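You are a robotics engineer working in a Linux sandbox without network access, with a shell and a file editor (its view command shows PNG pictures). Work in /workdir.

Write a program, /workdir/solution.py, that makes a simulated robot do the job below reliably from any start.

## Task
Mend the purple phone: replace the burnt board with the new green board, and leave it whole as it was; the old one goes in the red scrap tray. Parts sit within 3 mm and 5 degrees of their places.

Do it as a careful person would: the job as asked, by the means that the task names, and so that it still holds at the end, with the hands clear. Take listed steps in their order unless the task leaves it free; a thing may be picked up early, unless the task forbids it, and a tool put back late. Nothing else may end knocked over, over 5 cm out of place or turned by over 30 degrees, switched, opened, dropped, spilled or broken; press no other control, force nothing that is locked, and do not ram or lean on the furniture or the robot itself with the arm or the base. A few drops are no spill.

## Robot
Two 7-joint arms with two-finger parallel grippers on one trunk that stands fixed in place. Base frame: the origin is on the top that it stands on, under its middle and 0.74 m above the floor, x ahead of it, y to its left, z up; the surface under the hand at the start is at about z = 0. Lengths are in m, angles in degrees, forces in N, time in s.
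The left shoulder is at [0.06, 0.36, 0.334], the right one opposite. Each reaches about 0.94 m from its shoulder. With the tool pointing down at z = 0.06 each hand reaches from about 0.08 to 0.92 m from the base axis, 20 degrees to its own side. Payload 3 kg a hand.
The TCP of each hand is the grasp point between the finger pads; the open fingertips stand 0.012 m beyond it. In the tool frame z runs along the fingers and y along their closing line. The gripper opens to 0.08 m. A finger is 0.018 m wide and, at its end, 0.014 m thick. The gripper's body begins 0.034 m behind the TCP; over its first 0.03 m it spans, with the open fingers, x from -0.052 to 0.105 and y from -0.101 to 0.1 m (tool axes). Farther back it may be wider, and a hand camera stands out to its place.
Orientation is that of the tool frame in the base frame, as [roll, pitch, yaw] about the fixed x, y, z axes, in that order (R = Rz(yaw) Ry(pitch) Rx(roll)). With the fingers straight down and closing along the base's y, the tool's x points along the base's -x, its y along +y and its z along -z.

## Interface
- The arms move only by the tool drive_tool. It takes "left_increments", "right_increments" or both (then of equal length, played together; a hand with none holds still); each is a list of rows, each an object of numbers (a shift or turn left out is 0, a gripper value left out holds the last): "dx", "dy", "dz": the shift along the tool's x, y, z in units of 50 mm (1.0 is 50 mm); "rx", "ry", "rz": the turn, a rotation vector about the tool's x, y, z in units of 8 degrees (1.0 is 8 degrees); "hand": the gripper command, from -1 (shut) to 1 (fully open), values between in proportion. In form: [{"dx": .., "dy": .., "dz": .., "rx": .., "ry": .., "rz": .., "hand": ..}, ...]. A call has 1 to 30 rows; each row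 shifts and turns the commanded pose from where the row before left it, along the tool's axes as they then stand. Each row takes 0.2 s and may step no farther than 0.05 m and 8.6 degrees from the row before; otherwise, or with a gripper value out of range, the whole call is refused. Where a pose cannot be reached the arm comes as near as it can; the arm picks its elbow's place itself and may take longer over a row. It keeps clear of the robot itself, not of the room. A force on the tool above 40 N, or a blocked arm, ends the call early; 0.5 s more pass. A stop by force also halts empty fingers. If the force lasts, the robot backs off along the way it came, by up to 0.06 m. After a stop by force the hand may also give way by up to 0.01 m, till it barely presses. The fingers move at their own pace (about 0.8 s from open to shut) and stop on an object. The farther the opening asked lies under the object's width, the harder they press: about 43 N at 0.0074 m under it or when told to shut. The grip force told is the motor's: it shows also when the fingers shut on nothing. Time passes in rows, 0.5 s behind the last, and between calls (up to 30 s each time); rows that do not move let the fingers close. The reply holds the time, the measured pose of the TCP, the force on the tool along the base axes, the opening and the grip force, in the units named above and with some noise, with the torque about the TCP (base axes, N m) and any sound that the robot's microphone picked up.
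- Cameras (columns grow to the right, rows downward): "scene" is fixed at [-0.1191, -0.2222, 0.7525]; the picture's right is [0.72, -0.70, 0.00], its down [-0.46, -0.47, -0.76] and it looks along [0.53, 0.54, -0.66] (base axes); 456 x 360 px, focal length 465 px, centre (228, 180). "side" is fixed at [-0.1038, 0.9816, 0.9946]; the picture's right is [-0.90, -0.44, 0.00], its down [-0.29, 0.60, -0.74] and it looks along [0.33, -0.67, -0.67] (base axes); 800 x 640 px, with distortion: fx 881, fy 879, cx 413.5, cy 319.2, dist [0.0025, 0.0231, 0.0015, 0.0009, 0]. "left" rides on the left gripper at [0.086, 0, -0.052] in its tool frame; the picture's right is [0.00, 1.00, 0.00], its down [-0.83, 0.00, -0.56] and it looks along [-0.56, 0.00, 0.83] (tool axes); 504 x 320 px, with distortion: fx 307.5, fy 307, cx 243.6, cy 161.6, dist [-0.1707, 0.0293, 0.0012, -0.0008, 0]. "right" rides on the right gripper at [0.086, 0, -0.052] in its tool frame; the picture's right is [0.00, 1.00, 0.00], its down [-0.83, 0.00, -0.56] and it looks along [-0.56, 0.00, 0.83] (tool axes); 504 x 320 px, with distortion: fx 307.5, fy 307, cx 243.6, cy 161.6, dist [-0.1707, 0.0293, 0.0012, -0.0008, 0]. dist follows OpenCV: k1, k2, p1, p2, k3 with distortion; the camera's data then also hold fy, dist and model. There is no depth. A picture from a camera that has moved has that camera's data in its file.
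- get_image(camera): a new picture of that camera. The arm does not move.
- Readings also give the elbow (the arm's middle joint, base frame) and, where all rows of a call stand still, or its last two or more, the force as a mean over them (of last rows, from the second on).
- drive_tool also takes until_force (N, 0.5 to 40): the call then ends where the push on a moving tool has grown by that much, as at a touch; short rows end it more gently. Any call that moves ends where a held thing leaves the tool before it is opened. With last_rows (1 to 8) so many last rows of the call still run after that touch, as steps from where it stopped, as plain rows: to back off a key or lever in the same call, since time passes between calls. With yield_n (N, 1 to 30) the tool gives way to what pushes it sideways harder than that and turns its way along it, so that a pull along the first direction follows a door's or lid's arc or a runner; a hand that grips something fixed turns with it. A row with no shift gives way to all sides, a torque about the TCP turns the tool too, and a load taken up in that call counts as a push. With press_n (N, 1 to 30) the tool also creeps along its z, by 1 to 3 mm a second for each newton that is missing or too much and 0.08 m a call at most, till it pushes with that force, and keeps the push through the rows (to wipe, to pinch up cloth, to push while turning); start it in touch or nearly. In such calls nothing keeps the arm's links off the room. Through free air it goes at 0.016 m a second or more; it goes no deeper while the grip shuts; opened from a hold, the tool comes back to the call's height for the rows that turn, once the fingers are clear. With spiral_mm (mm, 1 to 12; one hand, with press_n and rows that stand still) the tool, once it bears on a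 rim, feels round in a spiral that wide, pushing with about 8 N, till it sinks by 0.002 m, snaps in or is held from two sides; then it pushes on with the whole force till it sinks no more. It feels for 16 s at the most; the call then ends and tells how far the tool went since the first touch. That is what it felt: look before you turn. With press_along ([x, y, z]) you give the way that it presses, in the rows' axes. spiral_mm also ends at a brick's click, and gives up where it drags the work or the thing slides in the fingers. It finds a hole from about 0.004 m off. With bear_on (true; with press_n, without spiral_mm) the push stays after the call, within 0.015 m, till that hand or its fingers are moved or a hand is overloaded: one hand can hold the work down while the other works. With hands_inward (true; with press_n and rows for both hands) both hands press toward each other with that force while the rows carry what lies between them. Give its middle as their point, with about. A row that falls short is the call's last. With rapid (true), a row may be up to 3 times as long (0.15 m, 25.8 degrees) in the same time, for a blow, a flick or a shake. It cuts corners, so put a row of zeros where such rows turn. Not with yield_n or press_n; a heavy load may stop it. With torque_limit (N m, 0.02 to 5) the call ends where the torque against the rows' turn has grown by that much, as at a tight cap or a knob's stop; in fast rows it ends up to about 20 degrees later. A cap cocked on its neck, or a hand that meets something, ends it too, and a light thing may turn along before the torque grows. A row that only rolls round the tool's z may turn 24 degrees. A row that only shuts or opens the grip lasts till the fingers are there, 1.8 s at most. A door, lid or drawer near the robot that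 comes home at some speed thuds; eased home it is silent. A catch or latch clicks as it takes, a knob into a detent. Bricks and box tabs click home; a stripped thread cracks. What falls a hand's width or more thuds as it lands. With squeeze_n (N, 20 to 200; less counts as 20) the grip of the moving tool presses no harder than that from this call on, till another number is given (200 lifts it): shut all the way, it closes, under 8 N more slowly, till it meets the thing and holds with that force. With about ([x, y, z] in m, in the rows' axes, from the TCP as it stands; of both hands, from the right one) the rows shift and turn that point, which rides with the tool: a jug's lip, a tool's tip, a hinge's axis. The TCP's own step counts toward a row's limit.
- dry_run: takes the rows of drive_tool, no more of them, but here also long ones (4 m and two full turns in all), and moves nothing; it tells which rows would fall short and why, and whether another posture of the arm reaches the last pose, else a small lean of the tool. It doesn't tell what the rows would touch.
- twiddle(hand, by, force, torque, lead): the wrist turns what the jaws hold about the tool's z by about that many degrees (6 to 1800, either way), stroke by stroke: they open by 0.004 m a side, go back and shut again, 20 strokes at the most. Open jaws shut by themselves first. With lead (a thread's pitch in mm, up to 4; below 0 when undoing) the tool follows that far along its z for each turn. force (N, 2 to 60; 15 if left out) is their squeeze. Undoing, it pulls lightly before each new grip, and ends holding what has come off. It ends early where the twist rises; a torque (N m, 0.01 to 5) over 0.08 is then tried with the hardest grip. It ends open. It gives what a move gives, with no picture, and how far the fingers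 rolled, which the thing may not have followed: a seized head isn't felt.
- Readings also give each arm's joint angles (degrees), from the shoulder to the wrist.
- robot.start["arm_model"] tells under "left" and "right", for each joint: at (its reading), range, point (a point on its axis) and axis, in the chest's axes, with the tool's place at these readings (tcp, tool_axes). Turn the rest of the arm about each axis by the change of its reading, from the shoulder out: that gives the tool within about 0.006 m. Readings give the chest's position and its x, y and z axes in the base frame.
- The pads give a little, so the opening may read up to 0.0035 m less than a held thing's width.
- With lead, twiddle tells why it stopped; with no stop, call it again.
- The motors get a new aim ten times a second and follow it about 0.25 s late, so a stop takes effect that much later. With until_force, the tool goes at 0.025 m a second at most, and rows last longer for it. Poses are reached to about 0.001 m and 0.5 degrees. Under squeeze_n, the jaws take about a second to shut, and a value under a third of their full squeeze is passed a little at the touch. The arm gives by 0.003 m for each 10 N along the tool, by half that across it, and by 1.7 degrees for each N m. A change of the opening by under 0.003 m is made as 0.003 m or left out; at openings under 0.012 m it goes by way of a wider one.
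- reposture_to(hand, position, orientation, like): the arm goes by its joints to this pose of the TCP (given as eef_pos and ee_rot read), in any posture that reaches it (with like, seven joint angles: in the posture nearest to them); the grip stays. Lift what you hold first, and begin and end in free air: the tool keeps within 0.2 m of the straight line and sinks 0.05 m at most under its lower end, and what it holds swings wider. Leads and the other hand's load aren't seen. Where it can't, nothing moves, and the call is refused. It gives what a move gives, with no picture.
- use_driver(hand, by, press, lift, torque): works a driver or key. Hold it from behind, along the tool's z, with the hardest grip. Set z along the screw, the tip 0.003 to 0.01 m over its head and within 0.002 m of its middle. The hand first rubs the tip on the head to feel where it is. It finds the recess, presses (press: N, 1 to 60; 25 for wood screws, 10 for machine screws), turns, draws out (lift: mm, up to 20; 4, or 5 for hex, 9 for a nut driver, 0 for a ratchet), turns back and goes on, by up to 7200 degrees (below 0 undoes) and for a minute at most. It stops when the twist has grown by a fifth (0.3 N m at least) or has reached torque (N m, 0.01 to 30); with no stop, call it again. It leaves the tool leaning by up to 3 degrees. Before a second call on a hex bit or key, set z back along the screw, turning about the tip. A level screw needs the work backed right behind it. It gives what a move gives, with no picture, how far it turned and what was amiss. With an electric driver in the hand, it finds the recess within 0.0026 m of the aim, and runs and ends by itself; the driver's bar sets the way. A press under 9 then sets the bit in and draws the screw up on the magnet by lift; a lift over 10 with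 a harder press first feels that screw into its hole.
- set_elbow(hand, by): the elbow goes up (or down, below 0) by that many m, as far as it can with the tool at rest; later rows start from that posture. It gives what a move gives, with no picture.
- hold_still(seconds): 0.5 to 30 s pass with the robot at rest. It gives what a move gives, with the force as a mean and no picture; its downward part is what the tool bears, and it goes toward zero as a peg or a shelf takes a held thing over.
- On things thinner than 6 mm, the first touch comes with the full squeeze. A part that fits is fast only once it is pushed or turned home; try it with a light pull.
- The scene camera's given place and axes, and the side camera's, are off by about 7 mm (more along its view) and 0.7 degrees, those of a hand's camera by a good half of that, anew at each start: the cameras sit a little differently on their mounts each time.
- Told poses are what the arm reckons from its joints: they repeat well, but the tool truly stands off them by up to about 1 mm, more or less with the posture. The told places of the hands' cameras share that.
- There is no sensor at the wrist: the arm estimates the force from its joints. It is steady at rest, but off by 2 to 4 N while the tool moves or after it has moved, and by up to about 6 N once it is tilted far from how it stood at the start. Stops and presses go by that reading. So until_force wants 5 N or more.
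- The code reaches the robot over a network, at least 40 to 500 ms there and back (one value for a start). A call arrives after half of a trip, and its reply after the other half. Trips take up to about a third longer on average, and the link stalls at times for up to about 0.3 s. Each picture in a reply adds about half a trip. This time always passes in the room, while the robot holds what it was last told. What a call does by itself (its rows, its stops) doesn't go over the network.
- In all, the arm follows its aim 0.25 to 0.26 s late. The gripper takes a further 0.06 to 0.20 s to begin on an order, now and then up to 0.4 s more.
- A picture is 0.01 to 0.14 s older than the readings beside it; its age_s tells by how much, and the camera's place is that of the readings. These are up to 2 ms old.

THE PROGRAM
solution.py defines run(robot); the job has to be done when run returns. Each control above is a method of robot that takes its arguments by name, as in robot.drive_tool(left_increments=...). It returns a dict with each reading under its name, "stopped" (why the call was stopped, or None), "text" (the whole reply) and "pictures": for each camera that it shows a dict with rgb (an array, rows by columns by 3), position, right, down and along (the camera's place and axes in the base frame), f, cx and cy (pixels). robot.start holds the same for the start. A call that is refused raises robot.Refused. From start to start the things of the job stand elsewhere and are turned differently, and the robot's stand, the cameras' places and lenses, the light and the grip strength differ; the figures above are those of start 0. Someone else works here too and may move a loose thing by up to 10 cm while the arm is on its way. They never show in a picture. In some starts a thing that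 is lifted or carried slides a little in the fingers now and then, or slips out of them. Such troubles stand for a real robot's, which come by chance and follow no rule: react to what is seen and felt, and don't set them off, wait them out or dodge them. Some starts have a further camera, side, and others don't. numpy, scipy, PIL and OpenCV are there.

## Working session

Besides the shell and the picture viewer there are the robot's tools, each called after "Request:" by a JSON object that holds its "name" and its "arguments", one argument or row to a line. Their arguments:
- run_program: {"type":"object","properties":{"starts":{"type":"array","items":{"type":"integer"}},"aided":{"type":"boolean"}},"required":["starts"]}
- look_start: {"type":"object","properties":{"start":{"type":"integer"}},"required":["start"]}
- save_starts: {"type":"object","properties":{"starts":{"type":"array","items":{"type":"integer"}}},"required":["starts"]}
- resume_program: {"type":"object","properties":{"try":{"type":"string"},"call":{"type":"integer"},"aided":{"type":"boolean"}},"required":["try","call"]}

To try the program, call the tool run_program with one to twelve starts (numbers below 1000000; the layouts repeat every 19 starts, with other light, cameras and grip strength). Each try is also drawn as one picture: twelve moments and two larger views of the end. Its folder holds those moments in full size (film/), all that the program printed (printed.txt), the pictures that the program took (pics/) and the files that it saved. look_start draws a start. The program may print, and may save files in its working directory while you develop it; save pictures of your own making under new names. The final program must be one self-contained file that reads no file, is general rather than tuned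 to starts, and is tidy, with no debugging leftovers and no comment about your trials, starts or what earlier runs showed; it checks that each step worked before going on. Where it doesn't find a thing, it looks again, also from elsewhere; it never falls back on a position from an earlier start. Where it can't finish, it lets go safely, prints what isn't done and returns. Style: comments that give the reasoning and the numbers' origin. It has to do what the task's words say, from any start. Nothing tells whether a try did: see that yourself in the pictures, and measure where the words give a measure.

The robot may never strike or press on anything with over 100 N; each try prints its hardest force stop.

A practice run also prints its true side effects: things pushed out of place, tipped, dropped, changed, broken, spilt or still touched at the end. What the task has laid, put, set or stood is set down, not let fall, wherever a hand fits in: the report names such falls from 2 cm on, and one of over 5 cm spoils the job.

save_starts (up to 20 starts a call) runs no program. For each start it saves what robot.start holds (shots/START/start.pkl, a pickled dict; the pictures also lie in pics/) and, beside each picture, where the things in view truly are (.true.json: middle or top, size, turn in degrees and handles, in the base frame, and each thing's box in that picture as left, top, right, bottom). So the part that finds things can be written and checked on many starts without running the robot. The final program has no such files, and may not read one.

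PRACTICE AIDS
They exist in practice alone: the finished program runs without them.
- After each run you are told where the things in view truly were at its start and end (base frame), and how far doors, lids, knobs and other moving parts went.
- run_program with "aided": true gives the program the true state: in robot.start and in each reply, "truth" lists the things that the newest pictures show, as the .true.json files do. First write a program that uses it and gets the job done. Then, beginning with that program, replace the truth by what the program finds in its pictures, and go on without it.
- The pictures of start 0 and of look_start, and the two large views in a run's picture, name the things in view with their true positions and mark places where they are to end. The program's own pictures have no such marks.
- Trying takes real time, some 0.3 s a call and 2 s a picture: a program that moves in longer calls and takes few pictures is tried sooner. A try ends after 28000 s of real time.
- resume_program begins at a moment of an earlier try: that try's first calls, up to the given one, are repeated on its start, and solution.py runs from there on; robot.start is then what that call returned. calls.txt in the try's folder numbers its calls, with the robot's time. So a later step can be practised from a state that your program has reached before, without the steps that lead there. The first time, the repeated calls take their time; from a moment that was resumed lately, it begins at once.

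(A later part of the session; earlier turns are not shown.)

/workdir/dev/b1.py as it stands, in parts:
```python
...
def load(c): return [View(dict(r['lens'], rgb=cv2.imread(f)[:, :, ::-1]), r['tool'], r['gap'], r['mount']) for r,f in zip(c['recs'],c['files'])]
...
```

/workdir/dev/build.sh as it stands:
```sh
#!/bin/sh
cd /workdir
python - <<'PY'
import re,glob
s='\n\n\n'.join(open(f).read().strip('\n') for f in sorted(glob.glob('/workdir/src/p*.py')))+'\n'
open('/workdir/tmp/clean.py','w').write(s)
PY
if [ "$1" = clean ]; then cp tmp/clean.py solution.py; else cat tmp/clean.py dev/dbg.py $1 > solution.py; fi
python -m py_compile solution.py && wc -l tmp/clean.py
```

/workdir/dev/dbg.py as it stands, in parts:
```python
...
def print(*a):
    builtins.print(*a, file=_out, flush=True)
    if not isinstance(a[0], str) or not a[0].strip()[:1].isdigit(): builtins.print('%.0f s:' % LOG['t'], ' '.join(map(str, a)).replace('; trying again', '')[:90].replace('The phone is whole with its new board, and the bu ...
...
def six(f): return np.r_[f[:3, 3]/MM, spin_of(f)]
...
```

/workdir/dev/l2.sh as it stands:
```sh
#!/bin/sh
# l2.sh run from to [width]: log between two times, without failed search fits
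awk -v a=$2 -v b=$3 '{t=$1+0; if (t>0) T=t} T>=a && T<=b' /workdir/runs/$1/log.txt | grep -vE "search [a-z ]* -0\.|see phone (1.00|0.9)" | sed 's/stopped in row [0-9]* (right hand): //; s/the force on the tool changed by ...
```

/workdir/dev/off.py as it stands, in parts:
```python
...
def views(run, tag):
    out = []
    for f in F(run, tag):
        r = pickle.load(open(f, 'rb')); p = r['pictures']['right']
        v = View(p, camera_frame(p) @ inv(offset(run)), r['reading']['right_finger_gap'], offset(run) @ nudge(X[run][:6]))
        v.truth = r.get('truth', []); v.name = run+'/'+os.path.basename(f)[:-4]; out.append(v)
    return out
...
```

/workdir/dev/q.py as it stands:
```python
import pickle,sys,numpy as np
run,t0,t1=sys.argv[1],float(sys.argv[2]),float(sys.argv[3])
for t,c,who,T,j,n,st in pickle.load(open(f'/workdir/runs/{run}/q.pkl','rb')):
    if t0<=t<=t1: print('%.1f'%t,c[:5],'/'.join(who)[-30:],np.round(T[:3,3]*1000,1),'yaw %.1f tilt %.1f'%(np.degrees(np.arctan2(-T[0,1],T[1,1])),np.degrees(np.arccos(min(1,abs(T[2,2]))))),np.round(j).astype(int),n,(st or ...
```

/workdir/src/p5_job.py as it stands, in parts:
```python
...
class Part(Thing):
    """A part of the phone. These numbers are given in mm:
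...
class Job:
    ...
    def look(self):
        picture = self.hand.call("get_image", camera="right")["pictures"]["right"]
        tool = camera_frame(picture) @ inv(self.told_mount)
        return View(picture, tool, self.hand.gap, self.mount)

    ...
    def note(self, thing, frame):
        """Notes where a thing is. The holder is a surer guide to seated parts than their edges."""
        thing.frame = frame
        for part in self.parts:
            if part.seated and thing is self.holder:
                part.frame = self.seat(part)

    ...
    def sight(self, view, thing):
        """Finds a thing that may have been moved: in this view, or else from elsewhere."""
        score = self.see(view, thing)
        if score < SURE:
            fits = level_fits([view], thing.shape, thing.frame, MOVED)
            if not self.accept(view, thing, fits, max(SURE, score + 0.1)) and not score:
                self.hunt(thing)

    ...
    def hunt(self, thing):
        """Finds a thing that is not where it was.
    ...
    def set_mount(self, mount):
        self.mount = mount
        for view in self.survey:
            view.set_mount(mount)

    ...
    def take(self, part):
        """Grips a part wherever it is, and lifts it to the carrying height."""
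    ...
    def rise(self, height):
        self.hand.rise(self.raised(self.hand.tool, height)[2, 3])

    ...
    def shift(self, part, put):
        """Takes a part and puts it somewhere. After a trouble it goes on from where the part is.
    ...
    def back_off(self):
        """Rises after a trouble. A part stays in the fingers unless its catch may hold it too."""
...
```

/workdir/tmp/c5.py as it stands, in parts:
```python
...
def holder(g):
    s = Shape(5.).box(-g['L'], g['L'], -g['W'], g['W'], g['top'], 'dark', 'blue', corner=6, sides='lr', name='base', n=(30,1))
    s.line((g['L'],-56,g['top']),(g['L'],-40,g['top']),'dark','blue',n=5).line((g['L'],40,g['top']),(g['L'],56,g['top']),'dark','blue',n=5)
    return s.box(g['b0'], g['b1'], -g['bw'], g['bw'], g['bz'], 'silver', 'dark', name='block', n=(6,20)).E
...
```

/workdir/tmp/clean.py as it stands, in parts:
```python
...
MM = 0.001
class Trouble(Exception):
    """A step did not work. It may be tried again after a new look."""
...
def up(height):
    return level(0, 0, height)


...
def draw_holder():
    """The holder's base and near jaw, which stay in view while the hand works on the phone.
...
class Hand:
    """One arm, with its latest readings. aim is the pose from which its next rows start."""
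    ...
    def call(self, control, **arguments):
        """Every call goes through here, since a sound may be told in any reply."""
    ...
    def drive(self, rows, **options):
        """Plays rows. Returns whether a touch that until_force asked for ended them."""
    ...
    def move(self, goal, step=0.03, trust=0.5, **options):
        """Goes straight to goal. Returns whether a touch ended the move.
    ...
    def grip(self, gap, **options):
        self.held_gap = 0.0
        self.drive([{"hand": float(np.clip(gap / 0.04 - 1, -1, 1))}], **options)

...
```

Request:
{"name": "run_program", "arguments": {
  "starts": [451,454,456,462,463,464,465,466],
  "aided": true
}}

```text
start 451: the program ran to its end; ended at 1399 s after 852 calls; force stops 1, the hardest at 40 N; side effects: none; picture: runs/070_start451/film.png
truly, at the start (base frame, m): new green board middle [0.276, 0.197, 0.016], turned -83.0 degrees; purple back cover middle [0.325, 0.05, 0.035], turned -90.0 degrees; scrap top [0.38, 0.205, 0.004], turned -90.0 degrees; leaflet middle [0.606, 0.017, 0.133], turned -85.0 degrees; clamped phone middle [0.329, 0.05, 0.019], turned -90.0 degrees; red scrap tray middle [0.38, 0.205, 0.01], turned -90.0 degrees; port board rest middle [0.274, 0.197, 0.007], turned -83.0 degrees
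truly, at the end (base frame, m): new green board middle [0.281, 0.049, 0.034], turned -90.0 degrees; purple back cover middle [0.325, 0.05, 0.035], turned -90.0 degrees; burnt board middle [0.38, 0.205, 0.007], turned -90.0 degrees; scrap top [0.38, 0.202, 0.004], turned -90.0 degrees; clamped phone middle [0.329, 0.05, 0.019], turned -90.0 degrees; port board rest middle [0.274, 0.197, 0.007], turned -83.0 degrees; red scrap tray middle [0.38, 0.202, 0.01], turned -90.0 degrees; leaflet middle [0.606, 0.017, 0.133], turned -85.0 degrees; green battery cell middle [0.324, -0.355, 0.013], turned -90.0 degrees; green battery cell middle [0.286, -0.355, 0.013], turned -90.0 degrees; green battery cell middle [0.362, -0.355, 0.013], turned -90.0 degrees; white cell rest middle [0.305, -0.355, 0.003], turned -90.0 degrees
63 s: back cover: dropped [([33, -119, 5], -2.0, 0)]
140 s: aerial: dropped [([-39, -53, 19], 21.0, 34)]
234 s: battery: dropped [([18, -42, 28], 0.0, 28)]
312 s: speaker: dropped [([-42, -56, 17], -53.0, 0)]
394 s: burnt board: dropped [([-20, 37, 29], 0.0, 31)]
468 s: new board: dropped [([-46, 99, 5], 8.0, 4)]
522 s: new board: it has to be gripped anew
547 s: new board: it has to be gripped anew
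571 s: new board: it has to be gripped anew
631 s: speaker: dropped [([-21, -54, 17], -57.0, 180)]
814 s: battery: dropped [([45, -85, 3], 1.0, 0)]
866 s: battery: it has to be gripped anew
928 s: aerial: dropped [([-33, -52, 19], 0.0, 36)]
979 s: aerial: it has to be gripped anew
1048 s: back cover: dropped [([16, -70, 16], 0.0, 24)]
1229 s: LIMIT ['take', 'approach']
1229 s: back cover: the fingers did not get round it
1269 s: back cover: the fingers did not get round it
1307 s: back cover: the fingers did not get round it
1350 s: back cover: it has to be gripped anew
1394 s: OK

start 454: the program ran to its end; ended at 1140 s after 682 calls; force stops 0; side effects: none; picture: runs/070_start454/film.png
truly, at the start (base frame, m): new green board middle [0.292, 0.204, 0.016], turned -79.0 degrees; purple back cover middle [0.325, 0.05, 0.035], turned -90.0 degrees; scrap top [0.38, 0.205, 0.004], turned -90.0 degrees; leaflet middle [0.552, 0.034, 0.133], turned -93.0 degrees; red scrap tray middle [0.38, 0.205, 0.01], turned -90.0 degrees; clamped phone middle [0.329, 0.05, 0.019], turned -90.0 degrees; port board rest middle [0.289, 0.203, 0.007], turned -79.0 degrees
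truly, at the end (base frame, m): new green board middle [0.281, 0.05, 0.034], turned -90.0 degrees; purple back cover middle [0.325, 0.05, 0.035], turned -90.0 degrees; burnt board middle [0.38, 0.206, 0.007], turned -90.0 degrees; scrap top [0.38, 0.206, 0.004], turned -90.0 degrees; clamped phone middle [0.329, 0.05, 0.019], turned -90.0 degrees; leaflet middle [0.552, 0.034, 0.133], turned -93.0 degrees; port board rest middle [0.29, 0.204, 0.007], turned -80.0 degrees; red scrap tray middle [0.38, 0.206, 0.01], turned -90.0 degrees; green battery cell middle [0.324, -0.355, 0.013], turned -90.0 degrees; green battery cell middle [0.362, -0.355, 0.013], turned -90.0 degrees; green battery cell middle [0.286, -0.355, 0.013], turned -90.0 degrees
89 s: back cover: dropped [([5, -64, 19], 5.0, 24)]
178 s: aerial: dropped [([-27, -104, 25], 170.0, 119)]
337 s: battery: dropped [([22, -55, 18], 0.0, 0)]
415 s: speaker: dropped [([-4, -71, 13], 2.0, 26)]
500 s: burnt board: dropped [([-23, 39, 28], -3.0, 29)]
586 s: new board: dropped [([-34, 112, 5], 2.0, 5)]
640 s: new board: it has to be gripped anew
702 s: speaker: dropped [([14, -92, 2], 0.0, 0)]
841 s: battery: dropped [([-55, -84, 3], 0.0, 0)]
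893 s: battery: it has to be gripped anew
964 s: aerial: dropped [([-10, -111, 4], 0.0, 0)]
1046 s: back cover: dropped [([45, -177, 5], 0.0, 0)]
1135 s: OK

start 456: the program ran to its end; ended at 1312 s after 796 calls; force stops 1, the hardest at 40 N; side effects: none; picture: runs/070_start456/film.png
truly, at the start (base frame, m): new green board middle [0.239, 0.234, 0.016], turned -79.0 degrees; purple back cover middle [0.325, 0.1, 0.035], turned -90.0 degrees; scrap top [0.38, 0.255, 0.004], turned -90.0 degrees; leaflet middle [0.582, 0.171, 0.133], turned -93.0 degrees; clamped phone middle [0.329, 0.1, 0.019], turned -90.0 degrees; red scrap tray middle [0.38, 0.255, 0.01], turned -90.0 degrees; green battery cell middle [0.362, -0.305, 0.013], turned -90.0 degrees; green battery cell middle [0.324, -0.305, 0.013], turned -90.0 degrees; port board rest middle [0.237, 0.234, 0.007], turned -79.0 degrees; white cell rest middle [0.305, -0.305, 0.003], turned -90.0 degrees; green battery cell middle [0.286, -0.305, 0.013], turned -90.0 degrees
truly, at the end (base frame, m): new green board middle [0.257, 0.082, 0.034], turned -80.0 degrees; purple back cover middle [0.3, 0.089, 0.035], turned -80.0 degrees; burnt board middle [0.381, 0.255, 0.007], turned -90.0 degrees; scrap top [0.38, 0.255, 0.004], turned -90.0 degrees; clamped phone middle [0.304, 0.09, 0.019], turned -80.0 degrees; port board rest middle [0.237, 0.234, 0.007], turned -79.0 degrees; red scrap tray middle [0.38, 0.255, 0.01], turned -90.0 degrees; leaflet middle [0.582, 0.171, 0.133], turned -93.0 degrees; green battery cell middle [0.286, -0.305, 0.013], turned -90.0 degrees; green battery cell middle [0.324, -0.305, 0.013], turned -90.0 degrees; green battery cell middle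 [0.248, -0.305, 0.013], turned -90.0 degrees; green battery cell middle [0.362, -0.305, 0.013], turned -90.0 degrees; white cell rest middle [0.305, -0.305, 0.003], turned -90.0 degrees
56 s: back cover: dropped [([7, -75, 15], 0.0, 20)]
148 s: aerial: dropped [([-11, -114, 4], 13.0, 0)]
231 s: battery: dropped [([-6, 0, 37], 0.0, 0)]
315 s: speaker: dropped [([-52, -71, 13], 0.0, 26)]
402 s: burnt board: it left the fingers
426 s: burnt board: it left the fingers
451 s: burnt board: it left the fingers
475 s: burnt board: it left the fingers
500 s: burnt board: it left the fingers
530 s: burnt board: dropped [([-23, 33, 29], 9.0, 29)]
616 s: new board: dropped [([-51, 76, 10], 25.0, 20)]
712 s: new board: it has to be gripped anew
781 s: speaker: it has to be gripped anew
869 s: battery: dropped [([54, -85, 3], 5.0, 0)]
960 s: battery: it does not stay where it was seen
1019 s: battery: it has to be gripped anew
1097 s: aerial: dropped [([-10, -69, 11], -6.0, 17)]
1157 s: LIMIT ['take', 'approach']
1160 s: aerial: it has to be gripped anew
1233 s: back cover: dropped [([47, -110, 5], 0.0, 0)]
1306 s: OK

start 462: the program ran to its end; ended at 942 s after 578 calls; force stops 0; side effects: none; picture: runs/070_start462/film.png
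truly, at the start (base frame, m): new green board middle [0.292, 0.257, 0.016], turned -103.0 degrees; purple back cover middle [0.325, 0.05, 0.035], turned -90.0 degrees; scrap top [0.38, 0.205, 0.004], turned -90.0 degrees; leaflet middle [0.581, 0.138, 0.133], turned -86.0 degrees; clamped phone middle [0.329, 0.05, 0.019], turned -90.0 degrees; red scrap tray middle [0.38, 0.205, 0.01], turned -90.0 degrees; port board rest middle [0.29, 0.257, 0.007], turned -103.0 degrees
truly, at the end (base frame, m): new green board middle [0.28, 0.048, 0.034], turned -89.0 degrees; purple back cover middle [0.324, 0.049, 0.035], turned -89.0 degrees; burnt board middle [0.38, 0.206, 0.007], turned -90.0 degrees; scrap top [0.38, 0.205, 0.004], turned -90.0 degrees; clamped phone middle [0.328, 0.049, 0.019], turned -89.0 degrees; red scrap tray middle [0.38, 0.205, 0.01], turned -90.0 degrees; port board rest middle [0.29, 0.257, 0.007], turned -103.0 degrees; leaflet middle [0.581, 0.138, 0.133], turned -86.0 degrees; green battery cell middle [0.324, -0.355, 0.013], turned -90.0 degrees; green battery cell middle [0.362, -0.355, 0.013], turned -90.0 degrees; green battery cell middle [0.286, -0.355, 0.013], turned -90.0 degrees; white cell rest middle [0.305, -0.355, 0.003], turned -90.0 degrees
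64 s: back cover: dropped [([8, -74, 15], 0.0, 21)]
146 s: aerial: dropped [([-38, -40, 30], 14.0, 27)]
226 s: battery: dropped [([28, -59, 18], 0.0, 0)]
306 s: speaker: dropped [([-42, -4, 35], -4.0, 0)]
388 s: burnt board: dropped [([-35, 14, 36], 3.0, 10)]
466 s: new board: dropped [([-42, 14, 34], -4.0, 0)]
546 s: speaker: dropped [([-19, -68, 14], -8.0, 28)]
599 s: speaker: it has to be gripped anew
658 s: battery: dropped [([1, -9, 37], 0.0, 1)]
738 s: aerial: dropped [([-16, -96, 4], 3.0, 0)]
790 s: aerial: it has to be gripped anew
859 s: back cover: dropped [([53, -181, 5], 1.0, 0)]
937 s: OK

start 463: the program ran to its end; ended at 1045 s after 649 calls; force stops 0; side effects: none; picture: runs/070_start463/film.png
truly, at the start (base frame, m): new green board middle [0.231, 0.19, 0.016], turned -52.0 degrees; purple back cover middle [0.325, 0.05, 0.035], turned -90.0 degrees; scrap top [0.38, 0.205, 0.004], turned -90.0 degrees; leaflet middle [0.571, -0.005, 0.133], turned -84.0 degrees; red scrap tray middle [0.38, 0.205, 0.01], turned -90.0 degrees; clamped phone middle [0.329, 0.05, 0.019], turned -90.0 degrees; port board rest middle [0.229, 0.188, 0.007], turned -52.0 degrees
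truly, at the end (base frame, m): new green board middle [0.281, 0.049, 0.034], turned -89.0 degrees; purple back cover middle [0.325, 0.049, 0.035], turned -89.0 degrees; burnt board middle [0.38, 0.206, 0.007], turned -90.0 degrees; scrap top [0.38, 0.206, 0.004], turned -90.0 degrees; clamped phone middle [0.329, 0.049, 0.019], turned -90.0 degrees; red scrap tray middle [0.38, 0.206, 0.01], turned -90.0 degrees; port board rest middle [0.229, 0.188, 0.007], turned -52.0 degrees; leaflet middle [0.571, -0.005, 0.133], turned -84.0 degrees; green battery cell middle [0.324, -0.355, 0.013], turned -90.0 degrees; green battery cell middle [0.362, -0.355, 0.013], turned -90.0 degrees; green battery cell middle [0.286, -0.355, 0.013], turned -90.0 degrees; white cell rest middle [0.305, -0.355, 0.003], turned -90.0 degrees
50 s: back cover: dropped [([19, -77, 14], 0.0, 19)]
127 s: aerial: dropped [([-28, -64, 11], -2.0, 18)]
215 s: battery: dropped [([30, -72, 13], 0.0, 27)]
293 s: speaker: dropped [([-12, -82, 14], 14.0, 10)]
384 s: burnt board: dropped [([23, 106, 23], 0.0, 0)]
454 s: new board: dropped [([-91, 73, 11], 38.0, 160)]
623 s: speaker: dropped []
799 s: battery: dropped [([-18, -22, 38], 1.0, 5)]
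876 s: aerial: dropped [([-32, -59, 13], -12.0, 19)]
926 s: aerial: it has to be gripped anew
980 s: back cover: dropped [([30, -118, 5], 0.0, 0)]
1040 s: OK

start 464: the program ran to its end; ended at 1289 s after 769 calls; force stops 0; side effects: none; picture: runs/070_start464/film.png
truly, at the start (base frame, m): new green board middle [0.248, 0.197, 0.016], turned -56.0 degrees; purple back cover middle [0.325, 0.05, 0.035], turned -90.0 degrees; scrap top [0.38, 0.205, 0.004], turned -90.0 degrees; leaflet middle [0.583, -0.022, 0.133], turned -84.0 degrees; clamped phone middle [0.329, 0.05, 0.019], turned -90.0 degrees; green battery cell middle [0.362, -0.355, 0.013], turned -90.0 degrees; green battery cell middle [0.324, -0.355, 0.013], turned -90.0 degrees; red scrap tray middle [0.38, 0.205, 0.01], turned -90.0 degrees; white cell rest middle [0.305, -0.355, 0.003], turned -90.0 degrees; green battery cell middle [0.286, -0.355, 0.013], turned -90.0 degrees
truly, at the end (base frame, m): new green board middle [0.28, 0.049, 0.034], turned -90.0 degrees; purple back cover middle [0.324, 0.049, 0.035], turned -90.0 degrees; burnt board middle [0.383, 0.205, 0.007], turned 90.0 degrees; scrap top [0.38, 0.206, 0.004], turned -90.0 degrees; clamped phone middle [0.328, 0.049, 0.019], turned -90.0 degrees; red scrap tray middle [0.38, 0.206, 0.01], turned -90.0 degrees; port board rest middle [0.246, 0.198, 0.007], turned -57.0 degrees; leaflet middle [0.583, -0.022, 0.133], turned -84.0 degrees; green battery cell middle [0.324, -0.355, 0.013], turned -90.0 degrees; green battery cell middle [0.286, -0.355, 0.013], turned -90.0 degrees; green battery cell middle [0.362, -0.355, 0.013], turned -90.0 degrees; white cell rest middle [0.305,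 -0.355, 0.003], turned -90.0 degrees
67 s: back cover: dropped [([27, -98, 5], 0.0, 0)]
203 s: aerial: dropped [([-34, -60, 13], 1.0, 18)]
285 s: battery: dropped [([-3, -6, 36], 0.0, 1)]
359 s: speaker: dropped [([-34, -51, 22], 3.0, 154)]
545 s: burnt board: dropped [([-15, 98, 3], 215.0, 180)]
622 s: new board: dropped [([-65, 87, 3], 19.0, 0)]
680 s: new board: the fingers closed to 0 mm
747 s: new board: it has to be gripped anew
810 s: speaker: dropped [([-52, -85, 2], 180.0, 0)]
867 s: speaker: it has to be gripped anew
945 s: battery: dropped [([11, -37, 29], 0.0, 32)]
1001 s: battery: it has to be gripped anew
1075 s: aerial: dropped [([-27, -57, 13], -1.0, 12)]
1126 s: aerial: it has to be gripped anew
1186 s: back cover: dropped [([39, -149, 5], 0.0, 0)]
1285 s: OK

start 465: the program ran to its end; ended at 1347 s after 731 calls; force stops 0; side effects: none; picture: runs/070_start465/film.png
truly, at the start (base frame, m): new green board middle [0.258, 0.213, 0.016], turned -67.0 degrees; purple back cover middle [0.325, 0.05, 0.035], turned -90.0 degrees; scrap top [0.38, 0.205, 0.004], turned -90.0 degrees; leaflet middle [0.58, 0.109, 0.133], turned -88.0 degrees; red scrap tray middle [0.38, 0.205, 0.01], turned -90.0 degrees; clamped phone middle [0.329, 0.05, 0.019], turned -90.0 degrees; port board rest middle [0.255, 0.212, 0.007], turned -67.0 degrees
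truly, at the end (base frame, m): new green board middle [0.277, 0.048, 0.034], turned -89.0 degrees; purple back cover middle [0.321, 0.048, 0.035], turned -89.0 degrees; burnt board middle [0.38, 0.206, 0.007], turned -90.0 degrees; scrap top [0.38, 0.206, 0.004], turned -90.0 degrees; clamped phone middle [0.325, 0.048, 0.019], turned -89.0 degrees; red scrap tray middle [0.38, 0.206, 0.01], turned -90.0 degrees; port board rest middle [0.255, 0.212, 0.007], turned -67.0 degrees; leaflet middle [0.58, 0.109, 0.133], turned -88.0 degrees; green battery cell middle [0.286, -0.355, 0.013], turned -90.0 degrees; white cell rest middle [0.305, -0.355, 0.003], turned -90.0 degrees; green battery cell middle [0.248, -0.355, 0.013], turned -90.0 degrees
59 s: back cover: dropped [([22, -85, 13], 0.0, 16)]
147 s: aerial: dropped [([-30, -65, 11], 2.0, 17)]
235 s: battery: dropped [([18, -39, 29], 1.0, 31)]
329 s: speaker: dropped [([-42, -2, 36], 0.0, 0)]
417 s: burnt board: dropped [([-40, 95, 4], 4.0, 180)]
504 s: new board: dropped [([-80, 75, 11], 20.0, 159)]
860 s: speaker: dropped [([-50, -82, 2], -67.0, 0)]
921 s: speaker: it has to be gripped anew
1013 s: battery: dropped [([31, -69, 14], 1.0, 28)]
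1068 s: battery: it has to be gripped anew
1139 s: aerial: dropped [([-24, -68, 11], 17.0, 17)]
1195 s: aerial: it has to be gripped anew
1274 s: back cover: dropped [([47, -153, 5], 1.0, 0)]
1341 s: OK

start 466: the program ran to its end; ended at 1356 s after 691 calls; force stops 0; side effects: none; picture: runs/070_start466/film.png
truly, at the start (base frame, m): new green board middle [0.223, 0.186, 0.016], turned -122.0 degrees; purple back cover middle [0.325, 0.05, 0.035], turned -90.0 degrees; scrap top [0.38, 0.205, 0.004], turned -90.0 degrees; leaflet middle [0.578, -0.041, 0.133], turned -80.0 degrees; red scrap tray middle [0.38, 0.205, 0.01], turned -90.0 degrees; port board rest middle [0.221, 0.187, 0.007], turned -122.0 degrees
truly, at the end (base frame, m): new green board middle [0.28, 0.048, 0.034], turned -89.0 degrees; purple back cover middle [0.324, 0.049, 0.035], turned -89.0 degrees; burnt board middle [0.379, 0.205, 0.007], turned -91.0 degrees; scrap top [0.38, 0.206, 0.004], turned -90.0 degrees; clamped phone middle [0.328, 0.049, 0.019], turned -89.0 degrees; red scrap tray middle [0.38, 0.206, 0.01], turned -90.0 degrees; port board rest middle [0.221, 0.187, 0.007], turned -122.0 degrees; leaflet middle [0.578, -0.041, 0.133], turned -80.0 degrees; green battery cell middle [0.324, -0.355, 0.013], turned -90.0 degrees; green battery cell middle [0.286, -0.355, 0.013], turned -90.0 degrees; green battery cell middle [0.362, -0.355, 0.013], turned -90.0 degrees; white cell rest middle [0.305, -0.355, 0.003], turned -90.0 degrees; green battery cell middle [0.248, -0.355, 0.013], turned -90.0 degrees
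76 s: back cover: dropped [([25, -96, 5], 1.0, 0)]
266 s: aerial: dropped [([-25, -66, 11], -6.0, 17)]
362 s: battery: dropped [([33, -74, 12], 4.0, 23)]
467 s: speaker: dropped [([-51, -109, 2], -17.0, 0)]
571 s: burnt board: dropped [([-22, 78, 11], 6.0, 22)]
680 s: new board: dropped [([-76, 83, 3], -30.0, 0)]
738 s: new board: it has to be gripped anew
815 s: speaker: dropped [([-43, -37, 29], -27.0, 29)]
884 s: speaker: it has to be gripped anew
968 s: battery: dropped [([21, -52, 18], 1.0, 0)]
1027 s: battery: it has to be gripped anew
1109 s: aerial: dropped [([-37, -64, 12], 14.0, 17)]
1175 s: aerial: it has to be gripped anew
1277 s: back cover: dropped [([49, -169, 5], 1.0, 0)]
1350 s: OK
```

```bash
cd /workdir && cp -r src tmp/src_v10 && dev/l2.sh 070_start456 368 532 190 | grep -v "hunt/search"; echo; dev/l2.sh 069_start456 505 542 190
```

```text
 370.1 #46 take see speaker 0.96 [276.3 32.9 43.0 yaw -0.5 tilt 26.2] T ([0.275, 0.028, 0.046], -1.0, 25)
 370.1 gap 8.1 hold [ -0.2 -2.9 4.2 -11.8 11.8 89.7] F [ 0.9 1.2 -2.2]
 370.1 LAY_ASIDE speaker
 372.0 #47 lay_aside/carry/carry see speaker 0.96 [270.2 -19.4 43.8 yaw -0.1 tilt 0.1] T ([0.27, -0.021, 0.048], 0.0, 3)
 378.5 stop: touch [270.2 -14.3 14.5 yaw 90.3 tilt 14.8] F [-0.3 0.3 0.8] gap 0.0081
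 378.5 release at [270.2 -14.3 14.5 yaw 90.3 tilt 14.8] part-seat [ -12.5 -118.1 -33.2 0.2 0. -0.6] hold [ 3.9 -4.2 3.6 -11.9 -11.8 89.7]
 382.6 #48 lay_aside/set_down see speaker 1.00 [270.0 -19.7 0.0 yaw 0.2 tilt 0.0] T ([0.27, -0.021, 0.002], 0.0, 0)
 382.6 TAKE burnt board
 402.2 stop: the held thing left the tool; the commanded pose is now the [274.6 100.8 53.6 yaw 0.1 tilt 0.1] F [0.8 1.5 0.3] gap 0.026
burnt board: it left the fingers; trying again
 404.6 TAKE burnt board
 426.3 stop: the held thing left the tool; the commanded pose is now the [270.0 97.0 52.5 yaw 1.4 tilt 0.2] F [0.3 1.1 0.7] gap 0.026
burnt board: it left the fingers; trying again
 428.6 TAKE burnt board
 450.8 stop: the held thing left the tool; the commanded pose is now the [266.1 91.7 53.1 yaw 3.7 tilt 0.2] F [ 0.3 0.7 -0.3] gap 0.026
burnt board: it left the fingers; trying again
 453.1 TAKE burnt board
 475.3 stop: the held thing left the tool; the commanded pose is now the [262.6 89.4 53.3 yaw 5.5 tilt 0.1] F [ 0.5 0.3 -0.1] gap 0.026
burnt board: it left the fingers; trying again
 477.7 TAKE burnt board
 499.6 stop: the held thing left the tool; the commanded pose is now the [258.4 86.1 53.1 yaw 7.8 tilt 0.1] F [ 1.6 1.1 -1.2] gap 0.026
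burnt board: it left the fingers; trying again
 501.9 TAKE burnt board
 524.9 heard: pop -> open 5
 528.0 #66 take see burnt board 0.74 [253.9 81.7 40.9 yaw 9.7 tilt 7.0] T ([0.261, 0.083, 0.042], 10.0, 7)
 528.0 gap 44.7 hold [ 2.7 0.1 2.4 0. -7. -0.1] F [ 1.3 0.3 -2. ]
 528.0 SCRAP burnt board
 530.2 DROP burnt board [([-23, 33, 29], 9.0, 29)]
burnt board: dropped [([-23, 33, 29], 9.0, 29)]; trying again

 505.9 #52 see speaker 1.00 [190.4 -17.4 -0.3 yaw 3.3 tilt 0.0] T ([0.19, -0.017, 0.002], 183.0, 0)
 509.4 #53 take see speaker 0.93 [191.0 -17.7 44.3 yaw 3.3 tilt 0.3] T ([0.191, -0.018, 0.047], 183.0, 0)
 509.4 gap 47.1 hold [ 0.7 0. -0. 0.1 -0. -0.2] F [ 0.5 0.6 -1.6]
 509.4 LAY_ASIDE speaker
 511.4 #54 lay_aside/carry/carry see speaker 0.94 [270.4 -20.2 44.1 yaw 0.1 tilt 0.2] T ([0.27, -0.02, 0.047], 180.0, 0)
 517.8 stop: touch [274.6 -19.6 13.1 yaw -0.1 tilt 0.2] F [1.1 1.1 0.2] gap 0.0471
 517.8 release at [274.6 -19.6 13.1 yaw -0.1 tilt 0.2] part-seat [ -11.8 -118.7 -32.3 0.1 -0.1 -0. ] hold [ 0.8 -0. -0.1 0.1 0.1 -0.2]
 522.0 #55 lay_aside/set_down see speaker 1.00 [270.1 -20.0 -0.1 yaw -0.0 tilt 0.0] T ([0.27, -0.02, 0.002], 180.0, 0)
 522.0 TAKE burnt board
 537.2 heard: pop -> open 5
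 538.6 #58 take see burnt board 0.73 [272.5 98.8 42.1 yaw -0.0 tilt 4.0] T ([0.28, 0.099, 0.044], 0.0, 3)
 538.6 gap 44.7 hold [ 1.6 0. 1.9 -0. -4. -0.2] F [ 1.3 0.6 -1.5]
 538.6 SCRAP burnt board
 541.3 DROP burnt board [([1, 72, 12], -3.0, 24)]
burnt board: dropped [([1, 72, 12], -3.0, 24)]; trying again
```

```bash
cd /workdir && python dev/q.py 070_start456 385 428; python dev/q.py 070_start456 515 528; echo; python dev/q.py 069_start456 528 539; sed -n 1,12p runs/070_start456/calls.txt | cut -c1-200; awk '$0 ~ /(39[0-9]|40[0-3])\.[0-9] s/' runs/070_start456/calls.txt | cut -c1-250
```

```text
385.0 drive take/approach [270.1 -14.3  66.4] yaw 90.3 tilt 14.8 [ 40  15  18 145 -22  35 -12] 1 
388.3 drive take/approach/look_from [274.1 100.1  63.6] yaw 0.3 tilt 0.0 [ 58  23   7 135  -7  22  70] 13 
390.6 drive take/approach [274.2  99.3  56.3] yaw 0.1 tilt 0.4 [ 58  24   6 135  -8  22  70] 2 
392.2 drive take/approach [274.8  99.8  49.5] yaw 0.1 tilt 0.1 [ 58  25   6 135  -7  21  70] 4 
393.9 drive take/approach [274.6 100.   45.1] yaw 0.1 tilt 0.1 [ 58  26   6 134  -7  20  70] 5 
395.5 drive take [274.5  99.9  45.1] yaw 0.1 tilt 0.1 [ 58  26   6 134  -7  20  70] 1 
398.4 drive take/pull [275.   99.5  50.4] yaw 0.1 tilt 0.1 [ 58  25   6 135  -7  21  70] 11 
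399.6 drive take/pull [272.1 100.1  53.9] yaw 0.3 tilt 0.3 [ 58  24   7 135  -7  22  70] 2 
401.0 drive take/pull [272.7 100.1  55.7] yaw 0.3 tilt 0.3 [ 57  24   7 135  -7  22  70] 3 
402.2 drive take/pull [274.6 100.8  53.6] yaw 0.1 tilt 0.1 [ 57  24   7 135  -7  21  70] 2 stopped in row 2 (right hand):
403.4 drive back_off [274.6 100.9  53.7] yaw 0.1 tilt 0.1 [ 57  24   7 135  -7  21  70] 1 
404.6 drive back_off/rise/rise [274.5 100.9  64.9] yaw 0.1 tilt 0.1 [ 57  23   7 135  -7  23  70] 2 
406.6 drive take/approach [274.4 100.8  64.6] yaw 0.1 tilt 0.1 [ 57  23   7 135  -7  23  70] 1 
407.6 drive take/approach/look_from [274.4 100.6  74. ] yaw 0.1 tilt 0.1 [ 57  21   7 135  -6  24  69] 1 
410.4 drive take/approach [274.4 100.7  73.9] yaw 0.1 tilt 0.1 [ 57  21   7 135  -6  24  69] 1 
411.3 drive take/approach/look_from [269.8  97.1  73.8] yaw 1.3 tilt 0.1 [ 57  21   8 136  -7  23  69] 1 
412.3 drive take/approach/look_from [270.1  97.5  64.6] yaw 1.3 tilt 0.1 [ 57  22   7 136  -7  22  69] 1 
414.6 drive take/approach [271.   97.3  56.3] yaw 1.8 tilt 0.1 [ 57  24   7 136  -8  21  69] 2 
416.1 drive take/approach [270.2  97.4  49.4] yaw 1.4 tilt 0.2 [ 58  24   6 135  -8  20  70] 4 
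417.9 drive take/approach [270.1  96.9  44.7] yaw 1.4 tilt 0.2 [ 58  25   6 135  -8  20  70] 5 
419.4 drive take [270.1  97.2  45. ] yaw 1.4 tilt 0.2 [ 58  25   6 135  -8  20  70] 1 
422.4 drive take/pull [269.9  95.9  49.5] yaw 1.6 tilt 0.2 [ 58  24   6 136  -8  21  70] 11 
423.6 drive take/pull [266.7  95.7  51.9] yaw 1.6 tilt 0.4 [ 58  24   7 136  -8  21  70] 2 
425.0 drive take/pull [267.3  95.8  53.1] yaw 1.5 tilt 0.4 [ 58  24   7 136  -8  21  70] 3 
426.3 drive take/pull [270.   97.   52.5] yaw 1.4 tilt 0.2 [ 58  24   7 136  -8  21  70] 2 stopped in row 2 (right hand):
427.5 drive back_off [270.   97.2  52.6] yaw 1.4 tilt 0.2 [ 58  24   7 136  -8  21  70] 1 
515.7 drive take/approach [256.4  82.   44.8] yaw 9.5 tilt 0.0 [ 56  24   9 139 -11  18  65] 6 
517.5 drive take [256.3  82.5  45.1] yaw 9.5 tilt 0.1 [ 56  24   9 139 -11  18  65] 1 
520.5 drive take/pull [256.3  81.5  50.1] yaw 9.7 tilt 0.1 [ 55  23   9 139 -11  19  64] 11 
521.6 drive take/pull [253.8  82.1  53. ] yaw 9.7 tilt 0.1 [ 55  22   9 139 -11  19  65] 2 
523.0 drive take/pull [254.7  82.2  54.4] yaw 9.7 tilt 0.1 [ 55  22  10 139 -11  20  64] 3 
524.9 drive take/pull [255.9  81.5  52. ] yaw 9.5 tilt 0.1 [ 55  22  10 139 -11  19  65] 2 
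527.0 drive take/pull [256.3  82.5  55.2] yaw 9.5 tilt 0.0 [ 55  22  10 139 -11  20  65] 3 
528.0 drive take/rise/rise [256.3  82.2  56.4] yaw 9.5 tilt 0.0 [ 54  22  10 139 -11  20  64] 1 

529.4 drive take/approach [275.3  99.9  50.1] yaw 0.3 tilt 0.0 [ 46  26  16 134 -19  22  78] 4 
531.4 drive take/approach [274.8  99.1  44.4] yaw -0.2 tilt 0.0 [ 47  27  15 134 -19  21  79] 6 
533.1 drive take [274.8  99.6  44.8] yaw -0.2 tilt 0.1 [ 47  27  15 134 -19  21  79] 1 
536.1 drive take/pull [274.3  98.2  49.4] yaw -0.1 tilt 0.1 [ 46  26  16 134 -18  22  78] 11 
537.2 drive take/pull [274.1  99.8  57.5] yaw -0.2 tilt 0.1 [ 46  25  16 135 -18  22  78] 2 
538.6 drive take/pull [274.   99.   57.6] yaw -0.2 tilt 0.0 [ 46  24  16 135 -18  23  78] 3 
1 0.9 s drive_tool
2 2.9 s drive_tool
3 4.4 s drive_tool
4 5.9 s drive_tool
5 7.2 s reposture_to
6 9.2 s drive_tool
7 10.2 s drive_tool
8 10.4 s get_image
9 12.1 s drive_tool
10 13.5 s drive_tool
11 13.7 s get_image
12 16.4 s drive_tool
219 390.6 s drive_tool
220 392.2 s drive_tool
221 393.9 s drive_tool
222 394.2 s get_image
223 395.5 s drive_tool
224 398.4 s drive_tool
225 399.6 s drive_tool
226 401.0 s drive_tool
227 402.2 s drive_tool
228 403.4 s drive_tool
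```

```bash
cd /workdir && python - <<'E'
import pickle,glob,numpy as np,re,os
rows=[]
for d in sorted(glob.glob('runs/0[4-7]*_start*')):
    if not os.path.exists(d+'/q.pkl'): continue
    Q=pickle.load(open(d+'/q.pkl','rb'))
    seqs=[];cur=[]
    for q in Q:
        if 'pull' in q[2]: cur.append(q)
        elif cur: seqs.append(cur);cur=[]
    n=[sum(1 for q in s if q[5]==2 and q[1]=='drive_tool') for s in seqs]
    if any(n) or len(seqs)>5: rows.append((d[5:],n))
    else: rows.append((d[5:],None))
print(len(rows), sum(r[1] is not None for r in rows))
for r in rows:
    if r[1]: print(r)
E
```

```text
104 23
('041_start317', [0, 0, 0, 0, 1])
('041_start352', [0, 0, 0, 0, 1])
('049_start10', [0, 0, 0, 0, 1])
('050_start13', [0, 0, 0, 0, 1])
('050_start2', [0, 0, 0, 0, 1])
('052_start400', [0, 0, 0, 0, 1])
('052_start405', [0, 0, 0, 0, 1])
('052_start407', [0, 0, 0, 0, 1])
('053_start417', [0, 0, 0, 0, 1])
('054_start2', [0, 0, 0, 0, 1])
('055_start433', [0, 0, 0, 0, 1])
('056_start429', [0, 0, 0, 0, 0, 0])
('056_start431', [0, 0, 0, 0, 1])
('058_start431', [0, 0, 0, 0, 1])
('062_start437', [0, 0, 0, 0, 0, 0])
('062_start444', [0, 0, 0, 0, 1])
('066_start453', [0, 0, 0, 0, 1])
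('066_start456', [0, 0, 0, 0, 2, 1])
('069_start453', [0, 0, 0, 0, 1])
('069_start456', [0, 0, 0, 0, 1])
('070_start456', [0, 0, 0, 0, 0, 2, 2, 2, 2, 2, 2])
('070_start465', [0, 0, 0, 0, 2])
('070_start466', [0, 0, 0, 0, 1])
```

```bash
cd /workdir && cat dev/t1.py; ls dev; grep -l "grip_force" dev/*; ls runs/070_start456 runs/066_start456; dev/l2.sh 066_start456 0 2000 170 | grep -A8 "TAKE burnt" | head -30
```

```text
def run(robot):
    P = builtins.print
    h = Hand(robot, 'right'); P(xyz(h.tool))
    mv = h.move
    def move(*a, **k):
        r = mv(*a, **k); P(r, xyz(h.tool), h.joints); return r
    h.move = move
    h.settle(*READY); P(xyz(h.tool))
    for x, y, yaw in ((0.265, 0.308, -25), (0.239, 0.309, -5), (0.159, 0.218, 1), (0.232, 0.234, 11)):
        s = ''
        for turn, lean in ((0, 0), (0, 15), (0, 25), (180, 0), (90, 0), (270, 0)):
            g = down(x, y, 0.027, yaw + turn, lean); a = up(0.038) @ g
            s += ' %d/%d:%d%d' % (turn, lean, h.reaches(a, g), h.reaches(a, g, with_leeway(g)))
        P(x, y, s)
b1.py
b2.py
b3.py
base.py
bench.py
build.sh
cov.py
data.py
dbg.py
dragtest.py
drop.py
drop1.py
drop2.py
e1.py
e10.py
e11.py
e12.py
e13.py
e14.py
e15.py
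e16.py
e2.py
e3.py
e4.py
e5.py
e6.py
e7.py
e8.py
e9.py
f1.py
f2.py
f3.py
f4.py
f4.sh
flip.py
h1.py
h2.py
ins.py
l2.sh
lg.sh
lib.py
m1.py
m2.py
m3.py
m4.py
mont.py
mounts.py
off.py
q.py
raw.py
see.py
show.py
srch.py
sub.py
t1.py
t2.py
t3.py
tune.py
u1.py
vis.py
w1.py
x1.py
zoom.py
dev/base.py
dev/lib.py
runs/066_start456:
calls.txt
film
film.png
log.txt
pics
printed.txt
q.pkl
solution.py
views.pkl

runs/070_start456:
calls.txt
film
film.png
log.txt
pics
printed.txt
q.pkl
solution.py
views.pkl
 583.5 TAKE burnt board
 601.6 stop: the held thing left the tool; the commanded pose is now the [274.1 99.2 64.4 yaw 0.1 tilt 0.3] F [ 1.9 1.3 -0.9] gap 0.0261
burnt board: it left the fingers; trying again
 602.8 TAKE burnt board
 622.8 heard: pop -> open 5
 625.9 #63 take see burnt board 0.67 [269.2 97.3 42.8 yaw 1.7 tilt 3.6] T ([0.276, 0.098, 0.045], 2.0, 3)
 625.9 gap 44.7 hold [ 0.7 0. 0.3 -0.1 -3.7 -0.9] F [ 1.8 1.3 -1.7]
 625.9 SCRAP burnt board
 627.8 DROP burnt board [([-39, 11, 36], 4.0, 9)]
burnt board: dropped [([-39, 11, 36], 4.0, 9)]; trying again
 630.4 HUNT burnt board
 636.3 #64 hunt/search search burnt board 0.76 [275.6 108.8 32.2 yaw 4.0 tilt 9.0] T ([0.282, 0.109, 0.036], 4.0, 9)
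--
 636.3 TAKE burnt board
 670.6 #66 see burnt board 0.79 [276.4 108.6 32.4 yaw 4.8 tilt 9.0] T ([0.282, 0.109, 0.036], 4.0, 9)
 677.2 #67 see burnt board 0.91 [276.2 109.1 32.4 yaw 4.5 tilt 9.0] T ([0.282, 0.109, 0.036], 4.0, 9)
 680.9 #68 take see burnt board 0.81 [276.0 108.4 45.6 yaw 5.0 tilt 8.9] T ([0.282, 0.109, 0.049], 5.0, 9)
 680.9 gap 44.7 hold [ 1.1 0. 0.1 0.2 -0. -0.4] F [ 0.6 2.4 -1.7]
 680.9 SCRAP burnt board
 684.1 #69 scrap/carry/carry see burnt board 0.73 [372.6 254.1 43.7 yaw 1.2 tilt 0.1] T ([0.379, 0.254, 0.047], 1.0, 1)
 684.1 #69 scrap/carry/carry see scrap tray 0.91 [381.0 255.1 0.0 yaw 0.1 tilt 0.0] T ([0.38, 0.255, 0.01], 0.0, 0)
 691.0 stop: touch [375.4 254.9 17.8 yaw 0.2 tilt 0.4] F [0.5 1.9 0.9] gap 0.0447
```

```bash
cd /workdir && cat > dev/t1.py <<'E'

def run(robot):
    P = builtins.print
    h = Hand(robot, 'right'); z0 = h.tool.copy()
    def show(tag, r): P(tag, '%.1f' % r['time'], six(inv(z0) @ h.tool)[:3] * (-1, 1, -1), 'F', h.force, 'gap', h.gap, 'grip', r['right_grip_force'], re.findall('heard:.*', r['text']), (r['stopped'] or '')[:40])
    show('start', robot.start)
    show('sq', h.call('drive_tool', right_increments=[{'hand': -1}], squeeze_n=200))
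    for i in range(12):
        show('up%d' % i, h.call('drive_tool', right_increments=[{'dz': -0.02}, {}, {}]))
    show('down', h.call('drive_tool', right_increments=[{'dz': 0.06}] * 4 + [{}, {}]))
    for tug in (0.03, 0.04, 0.05):
        show('tug', h.call('drive_tool', right_increments=[{'dz': -tug / 0.05}, {'dz': tug / 0.05}], rapid=True))
        show('still', h.call('hold_still', seconds=1))
        if h.open_catches or h.gap < 0.04: break
E
dev/build.sh dev/t1.py
```

```text
1636 tmp/clean.py
```

Request:
{"name": "resume_program", "arguments": {
  "try": "070_start456",
  "call": 223,
  "aided": true
}}

```text
start 456: the program ran to its end; ended at 418 s after 16 calls; force stops 0; side effects: ph burnt is still touched; picture: runs/071_start456/film.png
truly, at the start (base frame, m): new green board middle [0.239, 0.234, 0.016], turned -79.0 degrees; purple back cover middle [0.325, 0.1, 0.035], turned -90.0 degrees; scrap top [0.38, 0.255, 0.004], turned -90.0 degrees; leaflet middle [0.582, 0.171, 0.133], turned -93.0 degrees; clamped phone middle [0.329, 0.1, 0.019], turned -90.0 degrees; red scrap tray middle [0.38, 0.255, 0.01], turned -90.0 degrees; green battery cell middle [0.362, -0.305, 0.013], turned -90.0 degrees; green battery cell middle [0.324, -0.305, 0.013], turned -90.0 degrees; port board rest middle [0.237, 0.234, 0.007], turned -79.0 degrees; white cell rest middle [0.305, -0.305, 0.003], turned -90.0 degrees; green battery cell middle [0.286, -0.305, 0.013], turned -90.0 degrees
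truly, at the end (base frame, m): new green board middle [0.239, 0.234, 0.016], turned -79.0 degrees; white speaker bar middle [0.27, -0.021, 0.002], turned -90.0 degrees; silver battery pack middle [0.39, -0.019, 0.003], turned -90.0 degrees; black aerial cover middle [0.315, -0.019, 0.004], turned -90.0 degrees; purple back cover middle [0.384, -0.115, 0.005], turned -90.0 degrees; burnt board middle [0.281, 0.1, 0.037], turned -90.0 degrees; scrap top [0.38, 0.255, 0.004], turned -90.0 degrees; clamped phone middle [0.325, 0.1, 0.019], turned -90.0 degrees; port board rest middle [0.237, 0.234, 0.007], turned -79.0 degrees; red scrap tray middle [0.38, 0.255, 0.01], turned -90.0 degrees; leaflet middle [0.582, 0.171, 0.133], turned -93.0 degrees; green battery cell middle [0.286, -0.305, 0.013], turned -90.0 degrees; green battery cell middle [0.248, -0.305, 0.013], turned -90.0 degrees; white cell rest middle [0.305, -0.305, 0.003], turned -90.0 degrees; green battery cell middle [0.324, -0.305, 0.013], turned -90.0 degrees; green battery cell middle [0.362, -0.305, 0.013], turned -90.0 degrees
start 395.5 [-0. -0. -0.] F [ 1.1  0.  -0.3] gap 0.0447 grip 42.5 [] 
sq 396.4 [-0. -0. -0.] F [ 1.2 -0.1 -0.4] gap 0.0447 grip 42.0 [] 
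up0 398.5 [-0. -0. -0.] F [ 2.2  2.  -3.6] gap 0.0447 grip 42.2 [] 
up1 399.9 [-0. -0. -0.] F [ 2.   1.8 -6.8] gap 0.0447 grip 41.8 [] 
up2 401.3 [-0.  -0.2 -0. ] F [  1.5   1.2 -10.1] gap 0.0447 grip 41.8 [] 
up3 402.6 [-0.  -0.2  0.1] F [  1.3   0.6 -10.1] gap 0.0447 grip 42.0 [] 
up4 404.0 [ 0.2 -0.2  0.8] F [  2.8   1.8 -10.9] gap 0.0447 grip 42.3 [] 
up5 405.3 [ 0.5 -0.1  2.4] F [  4.4   0.8 -15.1] gap 0.0447 grip 42.2 [] 
up6 406.7 [0.7 0.1 3.2] F [  4.6   0.6 -15.2] gap 0.0447 grip 42.2 [] 
up7 408.1 [0.7 0.1 4.3] F [  4.5   0.7 -15.3] gap 0.0447 grip 41.7 [] 
up8 409.4 [0.9 0.5 5. ] F [  4.5   0.6 -15.5] gap 0.0447 grip 41.4 [] 
up9 410.8 [ 0.5 -0.   6. ] F [  3.8   0.6 -15. ] gap 0.0447 grip 42.3 [] 
up10 412.1 [0.6 0.1 7.5] F [  4.5   0.4 -15.8] gap 0.0447 grip 41.3 [] 
up11 413.5 [0.7 0.3 8.3] F [  4.6   0.  -16. ] gap 0.0447 grip 42.2 [] 
down 415.4 [-1.7  0.2  0.5] F [-3.2 -3.5 -1.4] gap 0.0447 grip 42.0 [] 
tug 416.6 [0.9 1.2 6.7] F [0.8 0.5 0. ] gap 0.0447 grip 42.0 ['heard: pop'] 
still 418.4 [0.1 0.3 4.6] F [0.4 1.1 0.9] gap 0.0447 grip 41.9 []
```

```bash
cd /workdir && cat > dev/pulltest.py <<'E'

def run(robot):
    P = builtins.print
    V = [v for v in pickle.load(open('/workdir/runs/%s/views.pkl' % RUN, 'rb')) if v['n'] <= VIEW][-1] if False else None
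    h0 = Hand(robot, 'right'); h0.grip(0.06); h0.rise(0.075)
    class Proxy:
        start = None
        def __getattr__(self, k): return getattr(robot, k)
    px = Proxy(); px.start = dict(robot.drive_tool(right_increments=[{}], left_increments=[{}])); px.start['pictures'] = robot.get_image(camera='right')['pictures']
    job = Job(px); job.set_mount(np.array(MOUNT)); job.holder.shape = draw_holder()
    b = job.old; job.old = Part('x', b.shape, (0, 0), (0, 0)); job.new = b; job.parts = job.covering + [b]
    for p in job.covering: p.seated = False
    job.note(job.holder, np.array(HOLDER)); job.hand.open_catches = 4; job.leaflet = 0.5
    hand = job.hand
    for var in VARIANTS:
        log = []
        def pull(part, catches):
            start = hand.aim
            def st(tag): log.append('%s z%.1f F%.0f%s' % (tag, (hand.tool - start)[2, 3] / MM, hand.force[2], ' POP' * (hand.open_catches > catches)))
            try:
                static, pre, tugs = var
                if static:
                    hand.move(up(static) @ start, step=0.001, trust=0); st('static')
                for tug in tugs:
                    if hand.open_catches > catches: break
                    if pre is not None:
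                        hand.move(up(pre) @ start, step=0.003, trust=0); st('pre')
                    rest = 0.008 - (hand.aim - start)[2, 3]
                    hand.drive([{"dz": -tug / 0.05}, {"dz": (tug - rest) / 0.05}], rapid=True)
                    hand.aim = up(rest) @ hand.aim; st('tug%.0f' % (tug / MM))
                hand.move(up(0.01) @ start, step=0.001, trust=0); st('end')
                if hand.open_catches > catches: part.seated = False; return
                hand.move(up(0.001) @ start, step=0.001, trust=0)
                raise Trouble('did not come off')
            finally: part.seated &= hand.open_catches <= catches
        job.pull = pull; before = job.holder.frame
        try:
            job.take(b); res = 'hold %s' % six(inv(job.hold) @ inv(b.grasp))[[0, 2, 4]]
            job.sight(job.look(), job.holder)
            moved = six(inv(before) @ job.holder.frame)[[0, 1, 5]]
            job.shift(b, job.insert)
        except Trouble as e:
            res = str(e); job.back_off(); hand.grip(0.07); job.sight(job.look(), job.holder)
            moved = six(inv(before) @ job.holder.frame)[[0, 1, 5]]
            if not b.seated: job.hunt(b); job.shift(b, job.insert)
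        P(var, '|', ', '.join(log), '|', res, 'holder', moved)
E
cat > dev/pt.sh <<'E'
#!/bin/sh
# pt.sh run view variants
cd /workdir
python - "$1" "$2" "$3" <<'PY'
import pickle,sys
V=[v for v in pickle.load(open('/workdir/runs/%s/views.pkl'%sys.argv[1],'rb')) if v['n']<=int(sys.argv[2])]
H=[f[2] for v in V for f in v['fits'] if f[0]=='phone' and f[3]][-1]
open('/workdir/tmp/pt.py','w').write('\nMOUNT=%r\nHOLDER=%r\nVARIANTS=%s\n'%(V[-1]['mount'].tolist(),H.tolist(),sys.argv[3]))
PY
dev/build.sh "tmp/pt.py dev/pulltest.py"
E
chmod +x dev/pt.sh; sed -i '/V = \[v for v/d' dev/pulltest.py; dev/pt.sh 070_start456 50 '[(0.01,0,(0.02,0.03,0.04)),(0.01,0.002,(0.02,0.03,0.04)),(0.01,-0.002,(0.02,0.03,0.04)),(0.01,0,(0.04,0.05)),(0.01,0,(0.06,)),(0.01,None,(0.04,0.05)),(0.01,0,(0.02,0.03,0.04)),(0.01,0,(0.09,))]'
```

```text
1636 tmp/clean.py
```

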